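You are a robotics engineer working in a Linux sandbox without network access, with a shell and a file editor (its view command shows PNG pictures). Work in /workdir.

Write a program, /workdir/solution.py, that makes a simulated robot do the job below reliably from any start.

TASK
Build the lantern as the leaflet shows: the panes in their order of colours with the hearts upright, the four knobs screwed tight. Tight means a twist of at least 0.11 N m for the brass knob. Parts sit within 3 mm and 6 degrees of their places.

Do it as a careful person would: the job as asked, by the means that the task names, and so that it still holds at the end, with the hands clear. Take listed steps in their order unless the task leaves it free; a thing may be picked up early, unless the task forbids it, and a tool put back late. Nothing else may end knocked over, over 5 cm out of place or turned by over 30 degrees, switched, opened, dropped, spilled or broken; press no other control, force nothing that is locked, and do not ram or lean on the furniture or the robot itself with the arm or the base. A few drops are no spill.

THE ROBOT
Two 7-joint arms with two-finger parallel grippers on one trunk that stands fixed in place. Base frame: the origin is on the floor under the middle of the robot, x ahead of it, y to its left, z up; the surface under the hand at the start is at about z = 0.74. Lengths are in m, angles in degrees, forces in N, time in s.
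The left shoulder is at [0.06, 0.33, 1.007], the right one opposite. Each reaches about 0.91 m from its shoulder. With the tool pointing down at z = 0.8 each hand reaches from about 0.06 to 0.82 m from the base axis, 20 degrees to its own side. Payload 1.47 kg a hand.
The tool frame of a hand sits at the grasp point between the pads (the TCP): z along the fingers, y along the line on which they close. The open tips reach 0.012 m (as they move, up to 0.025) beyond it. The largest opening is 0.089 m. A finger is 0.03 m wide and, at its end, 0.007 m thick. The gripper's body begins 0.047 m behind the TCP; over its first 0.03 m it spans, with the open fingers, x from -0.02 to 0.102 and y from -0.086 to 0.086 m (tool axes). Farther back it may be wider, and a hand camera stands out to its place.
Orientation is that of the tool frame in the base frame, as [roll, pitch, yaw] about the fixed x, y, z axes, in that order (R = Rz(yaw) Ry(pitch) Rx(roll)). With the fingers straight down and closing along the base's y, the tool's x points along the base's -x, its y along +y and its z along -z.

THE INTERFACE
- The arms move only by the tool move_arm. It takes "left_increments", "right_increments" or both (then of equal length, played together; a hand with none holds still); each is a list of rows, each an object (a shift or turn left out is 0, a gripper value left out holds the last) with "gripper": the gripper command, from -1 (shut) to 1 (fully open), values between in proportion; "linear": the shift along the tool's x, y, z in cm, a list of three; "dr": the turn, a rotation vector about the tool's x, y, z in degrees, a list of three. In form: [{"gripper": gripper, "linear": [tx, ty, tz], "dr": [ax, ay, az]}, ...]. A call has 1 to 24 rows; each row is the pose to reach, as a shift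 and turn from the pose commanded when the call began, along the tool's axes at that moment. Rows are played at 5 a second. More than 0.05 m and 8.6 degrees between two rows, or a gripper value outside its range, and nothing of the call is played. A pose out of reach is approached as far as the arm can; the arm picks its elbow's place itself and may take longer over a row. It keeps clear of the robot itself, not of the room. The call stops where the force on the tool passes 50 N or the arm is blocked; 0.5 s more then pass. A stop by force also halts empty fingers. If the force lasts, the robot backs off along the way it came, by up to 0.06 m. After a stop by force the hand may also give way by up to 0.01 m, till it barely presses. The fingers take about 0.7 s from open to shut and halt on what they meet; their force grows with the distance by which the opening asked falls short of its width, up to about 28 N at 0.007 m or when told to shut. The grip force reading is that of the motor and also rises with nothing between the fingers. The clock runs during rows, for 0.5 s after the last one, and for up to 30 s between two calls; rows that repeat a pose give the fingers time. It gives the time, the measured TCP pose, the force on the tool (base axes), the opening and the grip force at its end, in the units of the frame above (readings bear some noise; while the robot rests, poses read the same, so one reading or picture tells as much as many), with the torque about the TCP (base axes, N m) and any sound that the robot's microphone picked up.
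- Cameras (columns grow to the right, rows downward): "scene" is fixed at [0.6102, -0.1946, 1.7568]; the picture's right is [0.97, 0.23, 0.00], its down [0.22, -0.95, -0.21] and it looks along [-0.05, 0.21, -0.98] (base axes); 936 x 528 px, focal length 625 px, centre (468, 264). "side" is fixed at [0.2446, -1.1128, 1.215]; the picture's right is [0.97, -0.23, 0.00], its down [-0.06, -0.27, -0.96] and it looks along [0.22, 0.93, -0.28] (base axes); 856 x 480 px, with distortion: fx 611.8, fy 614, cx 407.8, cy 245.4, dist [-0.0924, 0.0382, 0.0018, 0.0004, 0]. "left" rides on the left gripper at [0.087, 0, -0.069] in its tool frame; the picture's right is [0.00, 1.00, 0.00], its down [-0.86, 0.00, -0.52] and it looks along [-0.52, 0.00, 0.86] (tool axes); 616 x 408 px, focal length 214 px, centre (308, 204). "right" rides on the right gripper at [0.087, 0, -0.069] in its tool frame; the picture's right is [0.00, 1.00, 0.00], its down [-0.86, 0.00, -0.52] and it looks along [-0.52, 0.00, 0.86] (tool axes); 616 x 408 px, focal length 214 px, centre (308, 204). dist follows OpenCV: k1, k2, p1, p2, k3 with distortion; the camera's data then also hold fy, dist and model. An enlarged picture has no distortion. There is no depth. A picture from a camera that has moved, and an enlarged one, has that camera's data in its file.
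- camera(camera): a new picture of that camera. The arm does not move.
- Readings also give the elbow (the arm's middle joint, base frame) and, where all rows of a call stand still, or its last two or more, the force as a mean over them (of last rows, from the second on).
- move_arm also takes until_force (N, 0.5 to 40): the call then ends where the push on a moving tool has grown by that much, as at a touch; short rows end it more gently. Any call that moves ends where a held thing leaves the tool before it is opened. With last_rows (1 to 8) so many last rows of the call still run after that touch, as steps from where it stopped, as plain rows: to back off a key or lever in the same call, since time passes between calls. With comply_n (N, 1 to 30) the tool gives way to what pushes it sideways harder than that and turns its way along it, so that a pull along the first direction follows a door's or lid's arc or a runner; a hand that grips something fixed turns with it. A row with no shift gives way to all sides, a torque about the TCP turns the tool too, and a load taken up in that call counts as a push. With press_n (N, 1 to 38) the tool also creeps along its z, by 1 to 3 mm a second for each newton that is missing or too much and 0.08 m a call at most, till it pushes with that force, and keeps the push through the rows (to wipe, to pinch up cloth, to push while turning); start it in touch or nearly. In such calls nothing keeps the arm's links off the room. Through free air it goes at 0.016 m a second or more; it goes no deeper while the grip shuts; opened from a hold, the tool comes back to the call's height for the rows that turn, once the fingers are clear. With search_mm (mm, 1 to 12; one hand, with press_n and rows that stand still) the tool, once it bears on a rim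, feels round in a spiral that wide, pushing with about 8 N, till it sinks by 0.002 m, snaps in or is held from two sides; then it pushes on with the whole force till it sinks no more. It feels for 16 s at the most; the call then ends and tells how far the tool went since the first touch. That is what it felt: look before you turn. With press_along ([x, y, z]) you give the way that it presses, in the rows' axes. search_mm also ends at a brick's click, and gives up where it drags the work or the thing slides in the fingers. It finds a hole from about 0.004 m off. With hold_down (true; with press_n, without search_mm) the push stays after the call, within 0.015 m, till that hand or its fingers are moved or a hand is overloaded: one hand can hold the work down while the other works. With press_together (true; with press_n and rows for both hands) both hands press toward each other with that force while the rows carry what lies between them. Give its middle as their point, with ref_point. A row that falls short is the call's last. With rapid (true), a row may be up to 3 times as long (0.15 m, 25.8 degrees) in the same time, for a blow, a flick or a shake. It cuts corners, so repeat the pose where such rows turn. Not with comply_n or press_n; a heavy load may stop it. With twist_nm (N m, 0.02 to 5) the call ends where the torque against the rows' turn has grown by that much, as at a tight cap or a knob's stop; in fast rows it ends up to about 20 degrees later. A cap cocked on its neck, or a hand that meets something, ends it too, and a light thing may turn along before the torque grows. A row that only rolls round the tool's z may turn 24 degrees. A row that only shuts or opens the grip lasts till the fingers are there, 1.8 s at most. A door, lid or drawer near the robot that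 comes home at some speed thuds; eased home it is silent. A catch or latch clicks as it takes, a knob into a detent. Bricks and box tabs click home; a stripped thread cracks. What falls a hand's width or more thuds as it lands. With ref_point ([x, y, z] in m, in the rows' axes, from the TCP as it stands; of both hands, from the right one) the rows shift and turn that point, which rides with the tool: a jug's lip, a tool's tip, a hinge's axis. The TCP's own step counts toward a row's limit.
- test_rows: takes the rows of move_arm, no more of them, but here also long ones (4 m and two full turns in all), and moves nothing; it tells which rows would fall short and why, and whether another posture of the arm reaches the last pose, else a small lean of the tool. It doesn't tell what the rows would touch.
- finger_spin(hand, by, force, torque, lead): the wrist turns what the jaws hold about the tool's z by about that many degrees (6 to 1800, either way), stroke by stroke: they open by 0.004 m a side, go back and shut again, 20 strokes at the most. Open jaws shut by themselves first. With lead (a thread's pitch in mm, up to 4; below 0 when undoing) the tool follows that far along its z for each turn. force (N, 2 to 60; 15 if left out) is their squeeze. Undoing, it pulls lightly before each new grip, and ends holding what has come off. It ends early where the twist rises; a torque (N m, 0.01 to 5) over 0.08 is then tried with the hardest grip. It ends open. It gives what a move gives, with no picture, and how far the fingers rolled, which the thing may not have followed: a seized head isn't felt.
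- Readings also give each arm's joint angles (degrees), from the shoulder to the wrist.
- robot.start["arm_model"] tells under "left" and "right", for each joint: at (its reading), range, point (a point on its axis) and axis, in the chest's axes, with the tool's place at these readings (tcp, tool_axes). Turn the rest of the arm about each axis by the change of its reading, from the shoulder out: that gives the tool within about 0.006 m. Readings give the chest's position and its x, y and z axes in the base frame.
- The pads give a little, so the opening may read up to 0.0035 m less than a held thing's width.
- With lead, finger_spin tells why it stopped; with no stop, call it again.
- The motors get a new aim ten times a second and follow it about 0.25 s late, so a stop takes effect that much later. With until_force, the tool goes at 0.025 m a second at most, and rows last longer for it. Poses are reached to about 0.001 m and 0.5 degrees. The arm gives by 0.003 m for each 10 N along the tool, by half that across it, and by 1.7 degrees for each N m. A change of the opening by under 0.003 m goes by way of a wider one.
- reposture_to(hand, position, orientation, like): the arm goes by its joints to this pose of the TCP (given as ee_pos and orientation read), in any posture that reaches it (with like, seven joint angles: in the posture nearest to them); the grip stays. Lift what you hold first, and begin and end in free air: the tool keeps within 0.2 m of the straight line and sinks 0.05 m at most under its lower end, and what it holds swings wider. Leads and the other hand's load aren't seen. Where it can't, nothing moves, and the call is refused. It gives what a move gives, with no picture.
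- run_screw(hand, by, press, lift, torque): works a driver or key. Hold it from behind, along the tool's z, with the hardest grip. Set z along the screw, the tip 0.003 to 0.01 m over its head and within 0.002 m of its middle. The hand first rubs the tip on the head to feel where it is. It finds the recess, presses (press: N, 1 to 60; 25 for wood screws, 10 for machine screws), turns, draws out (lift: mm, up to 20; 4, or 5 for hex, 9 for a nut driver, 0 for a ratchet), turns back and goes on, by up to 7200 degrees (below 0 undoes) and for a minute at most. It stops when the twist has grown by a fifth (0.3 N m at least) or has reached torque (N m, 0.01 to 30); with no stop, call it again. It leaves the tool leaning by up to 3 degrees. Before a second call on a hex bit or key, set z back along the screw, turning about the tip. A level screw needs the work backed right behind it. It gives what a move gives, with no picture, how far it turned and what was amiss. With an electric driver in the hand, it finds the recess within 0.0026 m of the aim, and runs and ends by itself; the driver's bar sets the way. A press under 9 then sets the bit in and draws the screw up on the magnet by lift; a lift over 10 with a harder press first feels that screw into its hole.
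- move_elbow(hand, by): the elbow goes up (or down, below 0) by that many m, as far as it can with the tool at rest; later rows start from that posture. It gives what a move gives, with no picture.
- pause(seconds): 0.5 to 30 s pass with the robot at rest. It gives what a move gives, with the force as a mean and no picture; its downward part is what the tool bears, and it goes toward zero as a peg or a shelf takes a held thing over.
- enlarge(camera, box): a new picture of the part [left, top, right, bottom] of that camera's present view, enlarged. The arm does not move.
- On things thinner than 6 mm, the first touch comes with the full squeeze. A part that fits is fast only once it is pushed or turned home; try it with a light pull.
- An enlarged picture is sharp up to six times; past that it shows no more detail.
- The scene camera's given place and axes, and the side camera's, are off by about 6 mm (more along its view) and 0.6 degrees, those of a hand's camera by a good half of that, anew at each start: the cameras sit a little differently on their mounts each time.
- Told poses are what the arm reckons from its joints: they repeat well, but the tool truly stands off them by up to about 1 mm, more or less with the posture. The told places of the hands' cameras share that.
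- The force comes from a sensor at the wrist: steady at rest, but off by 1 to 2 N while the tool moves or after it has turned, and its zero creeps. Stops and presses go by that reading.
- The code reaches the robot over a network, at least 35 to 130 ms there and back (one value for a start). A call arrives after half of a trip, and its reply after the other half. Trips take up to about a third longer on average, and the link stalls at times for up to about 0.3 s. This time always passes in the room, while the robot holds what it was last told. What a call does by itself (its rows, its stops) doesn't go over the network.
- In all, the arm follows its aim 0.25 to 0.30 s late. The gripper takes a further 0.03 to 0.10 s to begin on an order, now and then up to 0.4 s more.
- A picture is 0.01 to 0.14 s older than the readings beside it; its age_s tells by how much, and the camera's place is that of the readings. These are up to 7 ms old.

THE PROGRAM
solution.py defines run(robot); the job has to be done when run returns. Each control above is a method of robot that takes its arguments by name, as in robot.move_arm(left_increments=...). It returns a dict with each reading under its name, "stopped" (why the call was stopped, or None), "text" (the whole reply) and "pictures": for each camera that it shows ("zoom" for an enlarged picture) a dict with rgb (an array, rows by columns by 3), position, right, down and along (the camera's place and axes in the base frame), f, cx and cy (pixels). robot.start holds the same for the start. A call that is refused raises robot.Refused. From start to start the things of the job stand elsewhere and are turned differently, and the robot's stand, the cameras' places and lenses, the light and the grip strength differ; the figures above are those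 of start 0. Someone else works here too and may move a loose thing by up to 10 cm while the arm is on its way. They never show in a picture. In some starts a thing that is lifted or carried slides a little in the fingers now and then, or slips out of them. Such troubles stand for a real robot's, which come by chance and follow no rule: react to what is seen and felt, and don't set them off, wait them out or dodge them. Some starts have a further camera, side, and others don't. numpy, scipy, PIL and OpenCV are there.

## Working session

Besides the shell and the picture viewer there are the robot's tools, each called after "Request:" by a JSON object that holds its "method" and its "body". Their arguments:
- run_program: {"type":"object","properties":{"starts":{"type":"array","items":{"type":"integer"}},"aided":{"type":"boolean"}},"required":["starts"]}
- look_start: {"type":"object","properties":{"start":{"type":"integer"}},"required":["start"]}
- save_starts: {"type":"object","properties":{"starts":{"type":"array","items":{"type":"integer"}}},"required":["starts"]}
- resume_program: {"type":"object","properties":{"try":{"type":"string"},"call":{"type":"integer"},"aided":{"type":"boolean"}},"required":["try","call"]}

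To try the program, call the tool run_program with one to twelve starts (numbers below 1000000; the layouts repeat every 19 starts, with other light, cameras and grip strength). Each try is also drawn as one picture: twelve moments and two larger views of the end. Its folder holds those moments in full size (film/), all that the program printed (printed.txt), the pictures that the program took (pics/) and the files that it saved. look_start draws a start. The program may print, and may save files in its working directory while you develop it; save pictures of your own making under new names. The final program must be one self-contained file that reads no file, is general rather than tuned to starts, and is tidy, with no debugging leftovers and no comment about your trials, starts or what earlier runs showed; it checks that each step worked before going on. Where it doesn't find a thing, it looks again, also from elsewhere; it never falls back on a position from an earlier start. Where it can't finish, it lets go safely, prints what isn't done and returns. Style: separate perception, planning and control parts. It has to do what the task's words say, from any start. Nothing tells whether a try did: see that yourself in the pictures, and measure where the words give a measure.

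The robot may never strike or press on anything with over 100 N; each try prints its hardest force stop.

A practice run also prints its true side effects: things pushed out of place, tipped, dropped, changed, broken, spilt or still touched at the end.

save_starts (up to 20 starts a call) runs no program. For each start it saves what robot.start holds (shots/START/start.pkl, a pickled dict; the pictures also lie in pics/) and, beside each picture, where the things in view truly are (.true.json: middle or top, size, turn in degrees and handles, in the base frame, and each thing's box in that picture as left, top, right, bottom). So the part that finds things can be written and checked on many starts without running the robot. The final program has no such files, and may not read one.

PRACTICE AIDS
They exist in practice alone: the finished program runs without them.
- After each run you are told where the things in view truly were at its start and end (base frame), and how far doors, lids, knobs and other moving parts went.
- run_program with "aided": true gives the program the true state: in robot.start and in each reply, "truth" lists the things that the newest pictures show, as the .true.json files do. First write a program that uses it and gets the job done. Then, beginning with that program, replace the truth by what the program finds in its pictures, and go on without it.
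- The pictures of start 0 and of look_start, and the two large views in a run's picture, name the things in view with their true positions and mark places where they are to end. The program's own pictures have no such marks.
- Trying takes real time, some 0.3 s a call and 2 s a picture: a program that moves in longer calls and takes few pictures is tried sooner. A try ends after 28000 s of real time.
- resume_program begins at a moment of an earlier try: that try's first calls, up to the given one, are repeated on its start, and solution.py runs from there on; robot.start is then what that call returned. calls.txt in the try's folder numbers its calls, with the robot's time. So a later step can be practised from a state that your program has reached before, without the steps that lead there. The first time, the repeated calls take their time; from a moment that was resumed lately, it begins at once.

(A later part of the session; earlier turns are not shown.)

View /workdir/v/scenes0.png

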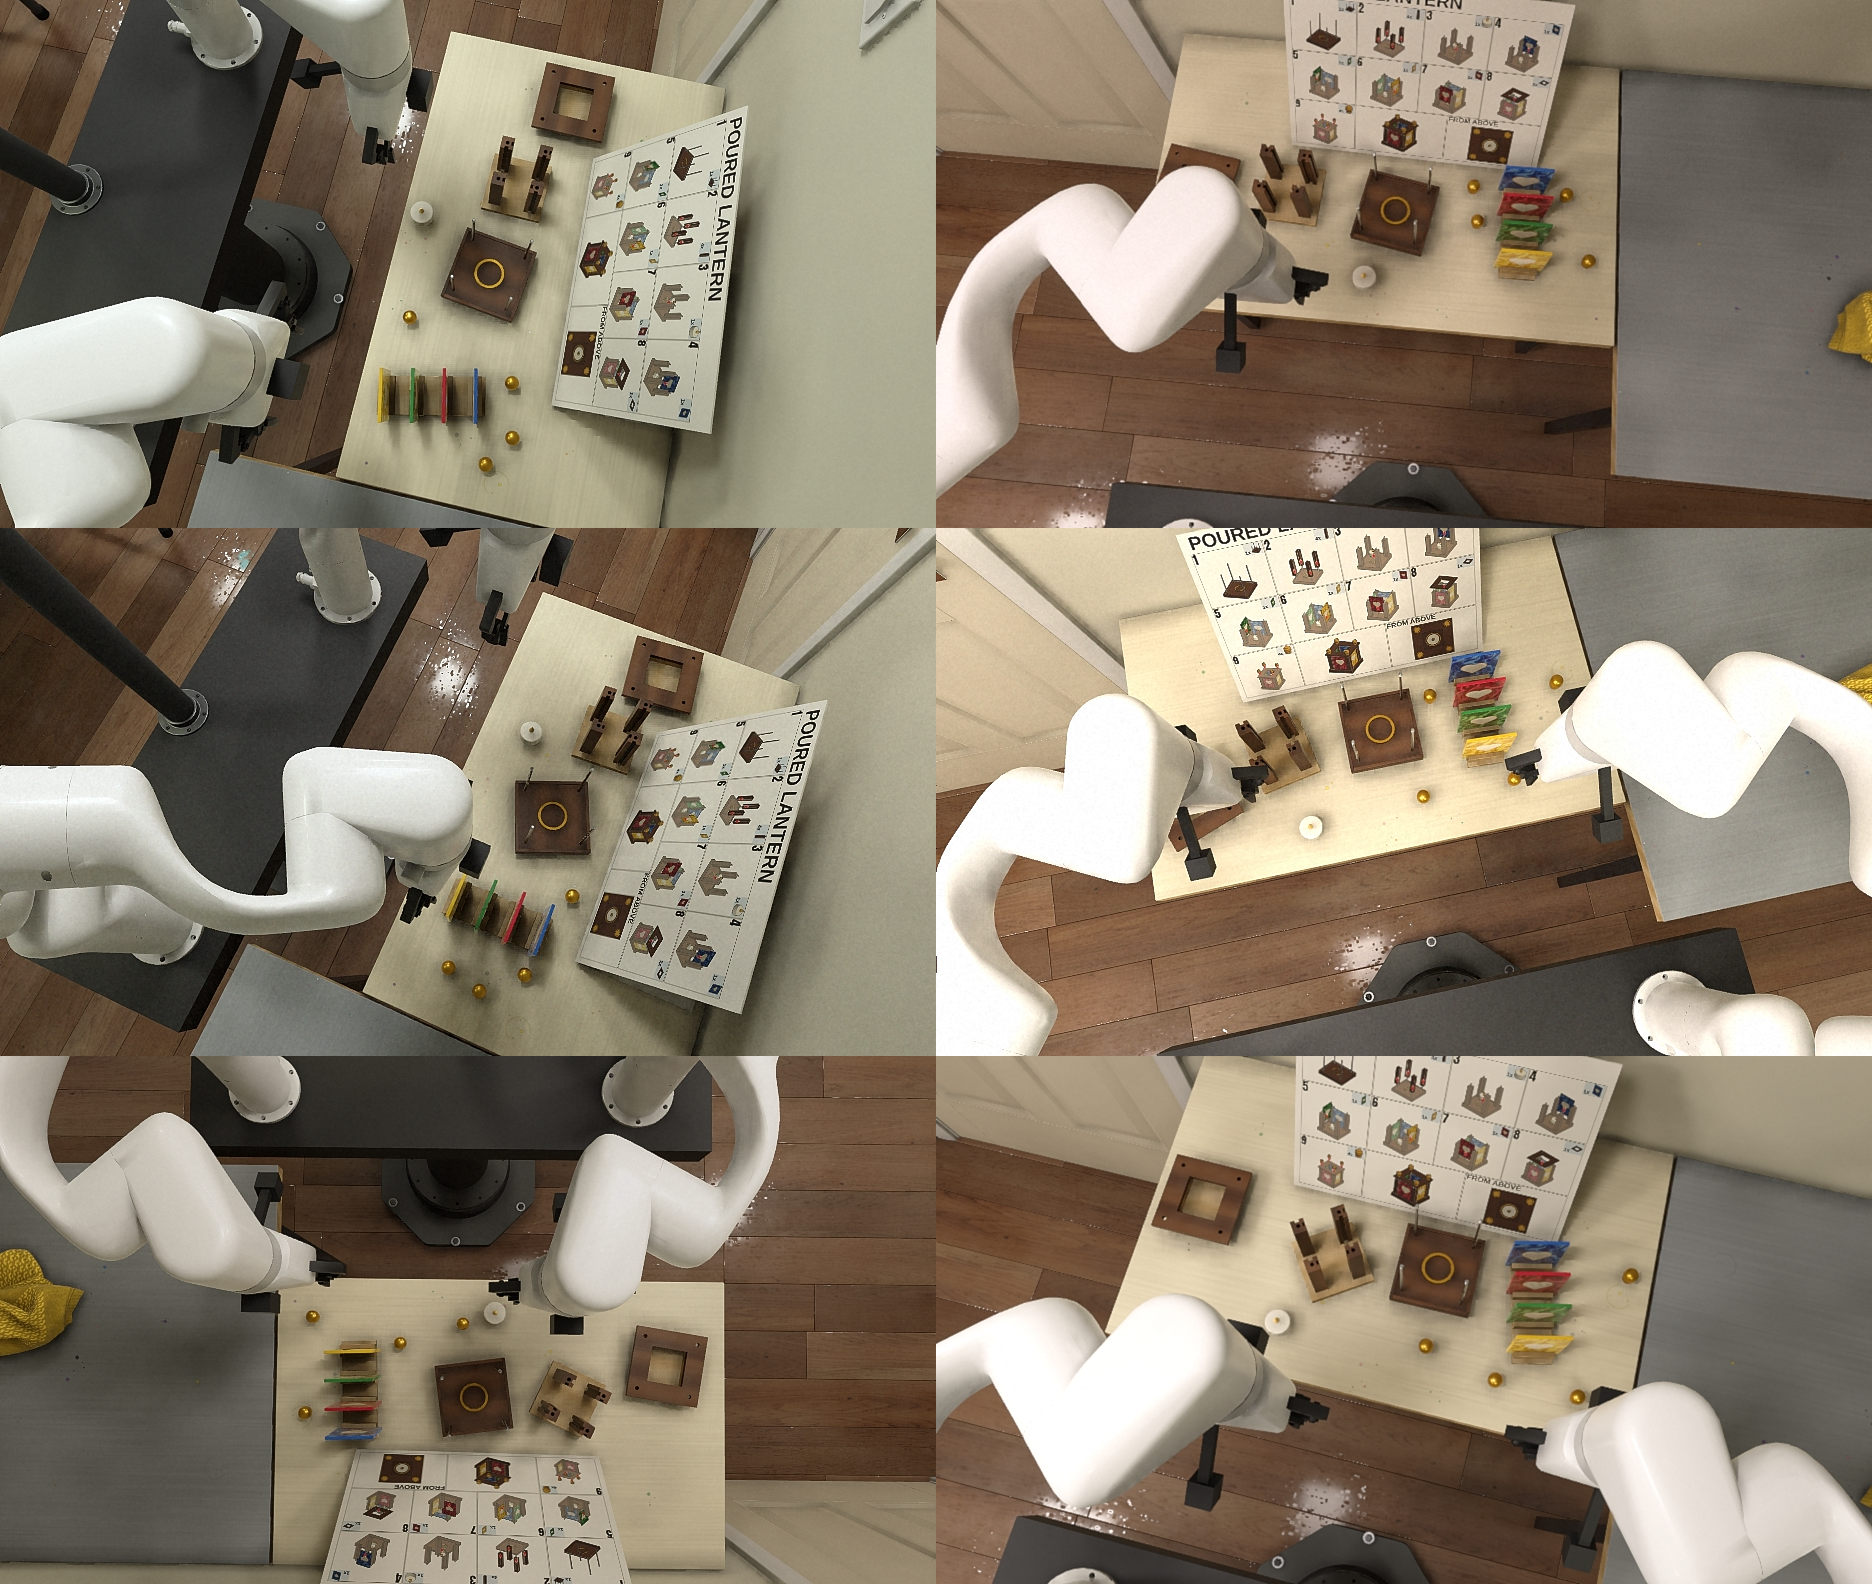

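```bash
cd /workdir; cat > /tmp/a.py <<'E'
import pickle, json, numpy as np, glob
for i in range(19):
    s=pickle.load(open(f'shots/{i}/start.pkl','rb'))
    T={}
    for f in glob.glob(f'shots/{i}/pics/*.true.json'):
        for t in json.load(open(f))['things']:
            T.setdefault(t['name'],set()).add((int(t['centre'][0]*1000),int(t['centre'][1]*1000),int(t['yaw'])))
    p=s['pictures']['scene']
    print(i,'side' in s['pictures'],np.round(p['position'],2),p['f'],p['rgb'].shape[:2],p.get('dist'),'L',np.round(s['left_ee_pos'],2),np.round(s['left_joint angles']),'R',np.round(s['right_ee_pos'],2),np.round(s['right_joint angles']))
    print('    ',' '.join(f"{k.replace('lantern ','').replace('battery ','')}:{sorted(v)}".replace(' ','') for k,v in sorted(T.items()) if k not in('green pane','red pane')))
E
python3 /tmp/a.py
cat > solution.py <<'E'
import numpy as np
from PIL import Image
def run(robot):
    def z(cam, box, name):
        r = robot.enlarge(camera=cam, box=box)
        p = r['pictures']['zoom']
        print(name, {k:(v if k!='rgb' else v.shape) for k,v in p.items()}, r.get('time'))
        Image.fromarray(p['rgb']).save(name+'.png')
        return r
    r=z('scene',[330,0,650,180],'leaf')
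    print(r['text'], list(r))
    z('scene',[345,0,495,110],'leafa')
    z('scene',[480,0,640,120],'leafb')
    z('scene',[345,90,495,180],'leafc')
    z('scene',[470,90,630,180],'leafd')
    z('scene',[300,130,410,235],'posts')
    z('scene',[400,145,520,300],'base')
    z('scene',[520,150,680,290],'panes')
    r=robot.camera(camera='left')
    print(r['text'], list(r))
    r=robot.move_arm(left_increments=[{'linear':[0,0,-1]}])
    print(r['text'], list(r), list(r['pictures']))
    print([a for a in dir(robot) if not a.startswith('_')])
E
```

```text
0 True [ 0.61 -0.19  1.76] 625.3 (528, 936) None L [0.44 0.13 1.01] [  40.   -8.  -12.  119.   -2.   69. -151.] R [ 0.41 -0.21  1.09] [  79.  -32.  -45.  116.  -22.   88. -140.]
     tealight:[(477,88,-135)] bluepane:[(628,-183,-78)] brassknob:[(499,-86,-174),(666,-279,137),(680,-151,-11),(698,-232,38)] groovedpost:[(591,139,-1),(592,199,-91),(651,138,179),(652,198,-91)] base:[(608,11,-8)] poststand:[(621,169,-91)] roofframe:[(684,335,-91)] yellowpane:[(496,-212,-78)]
1 True [0.24 0.02 1.9 ] 725.3 (528, 936) None L [0.42 0.2  1.09] [  86.  -34.  -48.  115.  -25.   90. -136.] R [ 0.38 -0.58  1.07] [-48. -16.   9. 116.   2.  79. 140.]
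     tealight:[(518,112,-9)] bluepane:[(692,-135,-89)] brassknob:[(578,-251,159),(630,-65,10),(690,-211,27),(691,-55,156)] groovedpost:[(621,221,-3),(624,281,-93),(680,218,177),(684,278,-93)] base:[(634,72,-100)] poststand:[(652,250,-93)] roofframe:[(648,410,-99)] yellowpane:[(557,-136,-89)]
2 True [ 0.54 -0.2   1.71] 596.1 (528, 936) None L [0.41 0.21 1.09] [  68.  -27.  -38.  116.  -16.   87. -145.] R [ 0.45 -0.1   1.01] [  30.   -4.    0.  115.    0.   69. -149.]
     tealight:[(480,202,124)] bluepane:[(613,-110,-90)] brassknob:[(505,-213,28),(562,-226,98),(618,-177,-87),(644,-34,-145)] groovedpost:[(575,274,-87),(578,214,3),(635,277,-87),(638,217,-177)] base:[(567,75,112)] panerack:[(545,-110,-90)] roofframe:[(655,393,-84)] yellowpane:[(477,-110,-90)]
3 True [0.28 0.04 1.79] 642.9 (528, 936) None L [0.48 0.25 1.01] [  78.  -22.  -59.  120.  -19.   72. -153.] R [ 0.42 -0.18  1.03] [  81.  -28.  -49.  124.  -22.   77. -139.]
     tealight:[(458,166,118)] bluepane:[(655,-145,-93)] brassknob:[(468,-175,-54),(470,-23,100),(617,-285,74),(637,-70,141)] groovedpost:[(553,217,-79),(565,158,11),(612,229,-79),(624,170,-169)] base:[(595,24,-90)] roofframe:[(540,346,-69)] roofrest:[(540,346,-69)] yellowpane:[(520,-137,-93)]
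4 True [0.5  0.03 1.8 ] 608.5 (528, 936) None L [0.44 0.15 1.03] [  40.  -11.  -13.  118.   -3.   72. -152.] R [ 0.42 -0.2   1.03] [  80.  -31.  -49.  125.  -23.   78. -139.]
     tealight:[(454,81,-142)] bluepane:[(657,-149,-88)] brassknob:[(464,-234,30),(473,26,-5),(508,-82,-160),(630,-244,-125)] groovedpost:[(561,194,-25),(587,249,-115),(616,169,155),(641,223,-115)] base:[(599,47,-82)] panerack:[(589,-152,-88)] roofframe:[(543,376,-99)] yellowpane:[(522,-154,-88)]
5 True [ 0.31 -0.06  1.81] 725.3 (528, 936) None L [0.37 0.11 1.07] [  61.  -20.  -22.  119.   -8.   80. -138.] R [ 0.4  -0.22  1.03] [  78.  -37.  -46.  127.  -26.   81. -138.]
     tealight:[(521,184,-18)] bluepane:[(702,-162,-77)] brassknob:[(515,-148,-115),(520,-270,116),(539,-38,160),(721,-313,-143)] groovedpost:[(592,139,-55),(626,90,35),(641,173,-55),(675,124,-145)] base:[(659,-27,-89)] panerack:[(636,-178,-77)] roofframe:[(677,350,-91)] yellowpane:[(571,-193,-77)]
6 True [0.5  0.17 1.78] 581.5 (528, 936) None L [0.44 0.16 1.07] [  40.  -13.  -13.  113.   -3.   80. -152.] R [ 0.44 -0.13  1.02] [  54.   -9.  -25.  118.   -4.   70. -149.]
     tealight:[(503,260,174)] bluepane:[(645,-183,-94)] brassknob:[(503,6,-100),(595,-295,-132),(646,-111,144),(664,-265,-24)] groovedpost:[(629,166,-2),(631,226,-92),(689,164,178),(691,224,-92)] base:[(636,36,47)] panerack:[(577,-178,-94)] roofframe:[(619,355,-100)] yellowpane:[(510,-173,-94)]
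7 True [0.51 0.24 1.83] 590.3 (528, 936) None L [0.43 0.18 1.01] [  39.  -16.  -15.  126.   -4.   70. -154.] R [ 0.36 -0.15  1.09] [  59.  -27.  -21.  120.   -9.   85. -140.]
     tealight:[(490,96,35)] bluepane:[(614,-110,-93)] brassknob:[(498,-6,-132),(547,-229,79),(552,-21,-60),(750,-251,-124)] groovedpost:[(452,267,-84),(459,207,6),(512,274,-84),(518,214,-174)] base:[(607,76,-90)] poststand:[(485,241,-84)] roofframe:[(504,405,-90)] yellowpane:[(480,-103,-93)]
8 True [ 0.67 -0.1   2.16] 725.3 (528, 936) None L [0.43 0.16 1.02] [  50.  -14.  -23.  121.   -6.   72. -150.] R [ 0.39 -0.24  1.08] [  64.  -34.  -36.  123.  -19.   86. -146.]
     tealight:[(429,107,-20)] bluepane:[(594,-224,-87)] brassknob:[(496,-314,-41),(508,-370,112),(541,-308,-89),(681,-349,-174)] groovedpost:[(510,177,-84),(516,117,6),(570,183,-84),(576,123,-174)] base:[(571,-80,30)] poststand:[(543,150,-84)] roofframe:[(532,298,-74)] yellowpane:[(459,-230,-87)]
9 True [ 0.54 -0.19  1.73] 566.5 (528, 936) None L [0.41 0.21 1.07] [  37.  -22.  -15.  122.   -6.   80. -156.] R [ 0.43 -0.18  1.01] [  82.  -26.  -50.  124.  -20.   74. -140.]
     tealight:[(445,188,105)] bluepane:[(596,-123,-83)] brassknob:[(451,-46,-116),(548,-244,115),(569,-34,35),(649,-152,-78)] groovedpost:[(512,275,-82),(520,215,8),(572,283,-82),(580,223,-172)] base:[(557,78,-78)] panerack:[(529,-131,-83)] roofframe:[(538,401,-87)] yellowpane:[(461,-139,-83)]
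10 True [0.5  0.03 1.78] 614.0 (528, 936) None L [0.4  0.23 1.07] [  36.  -26.  -16.  124.   -7.   81. -157.] R [ 0.43 -0.16  1.02] [  83.  -22.  -51.  122.  -17.   73. -141.]
     tealight:[(506,212,152)] bluepane:[(624,-150,-91)] brassknob:[(420,-116,-95),(480,-70,-3),(552,-238,-54),(648,22,-115)] groovedpost:[(574,176,-4),(578,235,-94),(633,171,176),(637,231,-94)] base:[(525,54,-105)] panerack:[(557,-149,-91)] roofframe:[(619,408,-97)] yellowpane:[(489,-149,-91)]
11 True [0.36 0.02 1.79] 713.8 (528, 936) None L [0.42 0.19 1.06] [  39.  -18.  -15.  119.   -4.   79. -154.] R [ 0.4  -0.24  1.09] [  77.  -38.  -42.  119.  -25.   92. -139.]
     tealight:[(545,-25,-2)] bluepane:[(748,-150,-85)] brassknob:[(540,-172,-125),(572,-278,50),(676,-236,-38),(726,-293,-143)] groovedpost:[(571,136,-18),(589,193,-108),(628,118,162),(646,175,-108)] base:[(669,-10,-49)] poststand:[(609,156,-108)] roofframe:[(637,319,-108)] yellowpane:[(614,-161,-85)]
12 True [0.61 0.1  1.81] 575.3 (528, 936) None L [0.45 0.32 1.04] [  66.  -32.  -50.  121.  -24.   81. -156.] R [ 0.52 -0.08  1.06] [   7.    9.   24.   92.   -4.   80. -148.]
     tealight:[(514,223,-142)] bluepane:[(632,-15,-96)] brassknob:[(516,-100,-14),(558,-158,139),(599,-91,162),(719,-136,-150)] groovedpost:[(609,370,-78),(621,311,12),(667,382,-78),(680,324,-168)] base:[(637,191,-100)] panerack:[(565,-7,-96)] roofframe:[(622,500,-95)] yellowpane:[(498,0,-96)]
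13 True [0.64 0.03 1.81] 554.9 (528, 936) None L [0.44 0.15 0.98] [  40.  -10.  -13.  124.   -2.   65. -152.] R [ 0.42 -0.2   1.07] [  81.  -31.  -46.  118.  -22.   85. -139.]
     tealight:[(415,8,174)] bluepane:[(641,-103,-90)] brassknob:[(426,-185,-127),(573,-249,75),(686,-182,62),(691,-236,-62)] groovedpost:[(469,192,-11),(481,250,-101),(528,180,169),(540,239,-101)] base:[(540,44,-15)] poststand:[(504,215,-101)] roofframe:[(651,388,-69)] yellowpane:[(506,-102,-90)]
14 True [0.52 0.31 1.76] 539.6 (528, 936) None L [0.42 0.2  1.09] [  38.  -20.  -15.  117.   -5.   83. -156.] R [ 0.44 -0.15  1.03] [  83.  -20.  -50.  119.  -16.   75. -141.]
     tealight:[(441,-8,-154)] bluepane:[(640,-153,-85)] brassknob:[(435,-281,-118),(513,-249,164),(535,-77,-166),(630,-261,-154)] groovedpost:[(541,156,-3),(544,216,-93),(601,153,177),(604,213,-93)] base:[(589,49,-87)] panerack:[(573,-159,-85)] roofframe:[(651,362,-82)] yellowpane:[(505,-165,-85)]
15 True [ 0.68 -0.04  1.74] 721.4 (528, 936) None L [0.4  0.24 1.07] [  36.  -26.  -16.  124.   -7.   82. -158.] R [ 0.44 -0.14  1.01] [  83.  -17.  -51.  120.  -14.   72. -142.]
     tealight:[(521,159,-130)] bluepane:[(592,-129,-98)] brassknob:[(470,25,-155),(473,-222,108),(494,-41,-24),(550,-243,-33)] groovedpost:[(511,225,-2),(513,285,-92),(571,223,178),(573,283,-92)] base:[(599,34,-92)] panerack:[(525,-120,-98)] roofframe:[(584,400,-96)] yellowpane:[(459,-111,-98)]
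16 True [ 0.6  -0.13  2.04] 653.1 (528, 936) None L [0.46 0.66 1.01] [-25.   8. -15. 101.   2.  71. 139.] R [ 0.34 -0.62  1.07] [-40. -15.  -6. 115.  -2.  80. 135.]
     tealight:[(707,216,-173)] bluepane:[(623,-265,-104)] brassknob:[(510,-160,-105),(514,-360,173),(730,-282,84),(752,-341,-135)] groovedpost:[(563,103,-3),(566,163,-93),(623,100,177),(626,160,-93)] base:[(531,-42,-108)] roofframe:[(486,293,-73)] roofrest:[(486,293,-73)] yellowpane:[(492,-233,-104)]
17 True [ 0.54 -0.32  1.72] 599.7 (528, 936) None L [0.37 0.13 1.09] [  44.  -21.   -9.  118.   -3.   83. -144.] R [ 0.46 -0.21  1.02] [  95.  -33.  -64.  119.  -30.   79. -138.]
     tealight:[(440,128,-50)] bluepane:[(651,-191,-82)] brassknob:[(449,-263,-85),(474,-345,23),(491,-288,127),(678,-275,126)] groovedpost:[(551,69,-2),(553,129,-92),(611,67,178),(613,127,-92)] base:[(511,-54,-143)] panerack:[(584,-201,-82)] roofframe:[(517,294,-81)] yellowpane:[(517,-210,-82)]
18 True [ 0.22 -0.04  1.9 ] 725.3 (528, 936) None L [0.38 0.26 1.08] [  82.  -49.  -44.  123.  -32.   96. -134.] R [ 0.38 -0.57  1.09] [-48. -15.   9. 113.   2.  82. 141.]
     tealight:[(520,115,-100)] bluepane:[(696,-70,-100)] brassknob:[(542,-143,-9),(646,-175,-137),(756,-156,53),(823,-136,-101)] groovedpost:[(609,277,-85),(614,218,5),(668,282,-85),(674,223,-175)] base:[(635,83,-73)] poststand:[(641,250,-85)] roofframe:[(607,421,-120)] yellowpane:[(562,-47,-100)]
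```

Request:
{"method": "run_program", "body": {"starts": [1]}}

```text
start 1: the program ran to its end; ended at 4 s after 10 calls; force stops 0; side effects: none; picture: runs/002_start1/film.png
truly, at the start (base frame, m): lantern base middle [0.634, 0.072, 0.806], turned -100.0 degrees; grooved post middle [0.624, 0.281, 0.802], turned -93.0 degrees; grooved post middle [0.621, 0.221, 0.802], turned -3.0 degrees; grooved post middle [0.684, 0.278, 0.802], turned -93.0 degrees; grooved post middle [0.68, 0.218, 0.802], turned 177.0 degrees; red pane middle [0.647, -0.135, 0.799], turned -89.0 degrees; yellow pane middle [0.557, -0.136, 0.799], turned -89.0 degrees; blue pane middle [0.692, -0.135, 0.799], turned -89.0 degrees; green pane middle [0.602, -0.135, 0.799], turned -89.0 degrees; battery tea light middle [0.518, 0.112, 0.759], turned -9.0 degrees; roof frame middle [0.648, 0.41, 0.764], turned -99.0 degrees; brass knob middle [0.578, -0.251, 0.753], turned 159.0 degrees; brass knob middle [0.63, -0.065, 0.753], turned 10.0 degrees; brass knob middle [0.691, -0.055, 0.753], turned 156.0 degrees; brass knob middle [0.69, -0.211, 0.753], turned 27.0 degrees; post stand middle [0.652, 0.25, 0.757], turned -93.0 degrees
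truly, at the end (base frame, m): lantern base middle [0.634, 0.072, 0.806], turned -100.0 degrees; grooved post middle [0.624, 0.281, 0.802], turned -93.0 degrees; grooved post middle [0.621, 0.221, 0.802], turned -3.0 degrees; grooved post middle [0.684, 0.278, 0.802], turned -93.0 degrees; grooved post middle [0.68, 0.218, 0.802], turned 177.0 degrees; red pane middle [0.647, -0.135, 0.799], turned -89.0 degrees; yellow pane middle [0.557, -0.136, 0.799], turned -89.0 degrees; blue pane middle [0.692, -0.135, 0.799], turned -89.0 degrees; green pane middle [0.602, -0.135, 0.799], turned -89.0 degrees; battery tea light middle [0.518, 0.112, 0.759], turned -9.0 degrees; roof frame middle [0.648, 0.41, 0.764], turned -99.0 degrees; brass knob middle [0.578, -0.251, 0.753], turned 159.0 degrees; brass knob middle [0.63, -0.065, 0.753], turned 10.0 degrees; brass knob middle [0.691, -0.055, 0.753], turned 156.0 degrees; brass knob middle [0.69, -0.211, 0.753], turned 27.0 degrees; post stand middle [0.652, 0.25, 0.757], turned -93.0 degrees
, -0.2525]), 'along': array([ 0.2515,  0.022 , -0.9676]), 'f': 4255.3, 'cx': 749.6, 'cy': 1020.8, 'age_s': 0.036, 'rgb': (528, 936, 3)} None
leafd {'position': array([0.2449, 0.024 , 1.8952]), 'right': array([ 0.087 , -0.9962,  0.    ]), 'down': array([-0.9639, -0.0841, -0.2525]), 'along': array([ 0.2515,  0.022 , -0.9676]), 'f': 4243.2, 'cx': -11.7, 'cy': 1018.6, 'age_s': 0.044, 'rgb': (528, 936, 3)} None
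posts {'position': array([0.2449, 0.024 , 1.8952]), 'right': array([ 0.087 , -0.9962,  0.    ]), 'down': array([-0.9639, -0.0841, -0.2525]), 'along': array([ 0.2515,  0.022 , -0.9676]), 'f': 3647.4, 'cx': 1036.2, 'cy': 673.8, 'age_s': 0.062, 'rgb': (528, 936, 3)} None
base {'position': array([0.2449, 0.024 , 1.8952]), 'right': array([ 0.087 , -0.9962,  0.    ]), 'down': array([-0.9639, -0.0841, -0.2525]), 'along': array([ 0.2515,  0.022 , -0.9676]), 'f': 2470.8, 'cx': 495.3, 'cy': 405.4, 'age_s': 0.1, 'rgb': (528, 936, 3)} None
panes {'position': array([0.2449, 0.024 , 1.8952]), 'right': array([ 0.087 , -0.9962,  0.    ]), 'down': array([-0.9639, -0.0841, -0.2525]), 'along': array([ 0.2515,  0.022 , -0.9676]), 'f': 2735.5, 'cx': -29.8, 'cy': 429.9, 'age_s': 0.061, 'rgb': (528, 936, 3)} None
taken ['stopped', 'text', 'taken', 'pictures']
time: 3.7
left_ee_pos: [0.4154, 0.2046, 1.1016]
left_orientation: [180.0, 0.1, 180.0]
left_wrist_force: [0.2, 0.2, 0.2]
left_wrist_torque: [-0.02, 0.02, -0.01]
left_grip_width: 0.0888
left_finger_force: 0.0
left_joint angles: [85.9, -33.9, -47.5, 113.0, -24.3, 91.2, -136.8]
left_elbow: [0.089, 0.4661, 1.2701]
right_ee_pos: [0.3769, -0.5752, 1.0666]
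right_orientation: [-180.0, 0.0, 180.0]
right_wrist_force: [0.1, 0.0, -0.1]
right_wrist_torque: [0.0, 0.02, 0.0]
right_grip_width: 0.0888
right_finger_force: 0.1
right_joint angles: [-48.4, -15.5, 9.2, 116.4, 2.5, 78.9, 140.0]
right_elbow: [0.0481, -0.303, 1.3029]
left joints allow a turn about the tool's z of: [80.0, -340.0]
chest position: [-0.0001, 0.0001, 1.0068]
chest axes: [[1.0, 0.0, 0.0], [0.0, 1.0, 0.0], [0.0, 0.0, 1.0]] ['stopped', 'text', 'time', 'left_ee_pos', 'left_orientation', 'left_wrist_force', 'left_wrist_torque', 'left_grip_width', 'left_finger_force', 'left_joint angles', 'left_elbow', 'right_ee_pos', 'right_orientation', 'right_wrist_force', 'right_wrist_torque', 'right_grip_width', 'right_finger_force', 'right_joint angles', 'right_elbow', "left joints allow a turn about the tool's z of", 'chest position', 'chest axes', 'pictures'] []
['Refused', 'start']
```

```bash
cd /workdir; ls -R runs | head -60; cat runs/*/calls.txt; cat > mont.py <<'E'
import sys
from PIL import Image
def mont(files,out,cols=2,scale=1.0):
    ims=[Image.open(f).convert('RGB') if isinstance(f,str) else Image.fromarray(f) for f in files]
    if scale!=1: ims=[i.resize((int(i.width*scale),int(i.height*scale)),Image.LANCZOS) for i in ims]
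    w=max(i.width for i in ims);h=max(i.height for i in ims)
    W=Image.new('RGB',(w*cols,h*((len(ims)+cols-1)//cols)))
    for j,i in enumerate(ims): W.paste(i,((j%cols)*w,(j//cols)*h))
    W.save(out)
if __name__=='__main__':
    mont(sys.argv[4:],sys.argv[1],int(sys.argv[2]),float(sys.argv[3]))
E
cd runs/002_start1; python3 ../../mont.py ../../v/a.png 2 1 leafa.png leafb.png leafc.png leafd.png; python3 ../../mont.py ../../v/b.png 2 1 leaf.png posts.png base.png panes.png
```

```text
runs:
002_start1

runs/002_start1:
base.png
calls.txt
film
film.png
leaf.png
leafa.png
leafb.png
leafc.png
leafd.png
panes.png
pics
posts.png
printed.txt
solution.py

runs/002_start1/film:
00_0s.png
01_0s.png
02_0s.png
03_0s.png
04_0s.png
05_0s.png
06_4s.png
07_4s.png
08_4s.png
09_4s.png
10_4s.png
11_4s.png

runs/002_start1/pics:
000_left.json
000_left.png
000_right.json
000_right.png
000_scene.json
000_scene.png
000_side.json
000_side.png
001_zoom.json
001_zoom.png
002_zoom.json
002_zoom.png
003_zoom.json
003_zoom.png
004_zoom.json
004_zoom.png
005_zoom.json
005_zoom.png
006_zoom.json
006_zoom.png
007_zoom.json
007_zoom.png
008_zoom.json
008_zoom.png
009_left.json
009_left.png
1 0.1 s enlarge
2 0.4 s enlarge
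3 0.8 s enlarge
4 1.1 s enlarge
5 1.5 s enlarge
6 1.8 s enlarge
7 2.2 s enlarge
8 2.5 s enlarge
9 2.9 s camera
10 3.7 s move_arm
```

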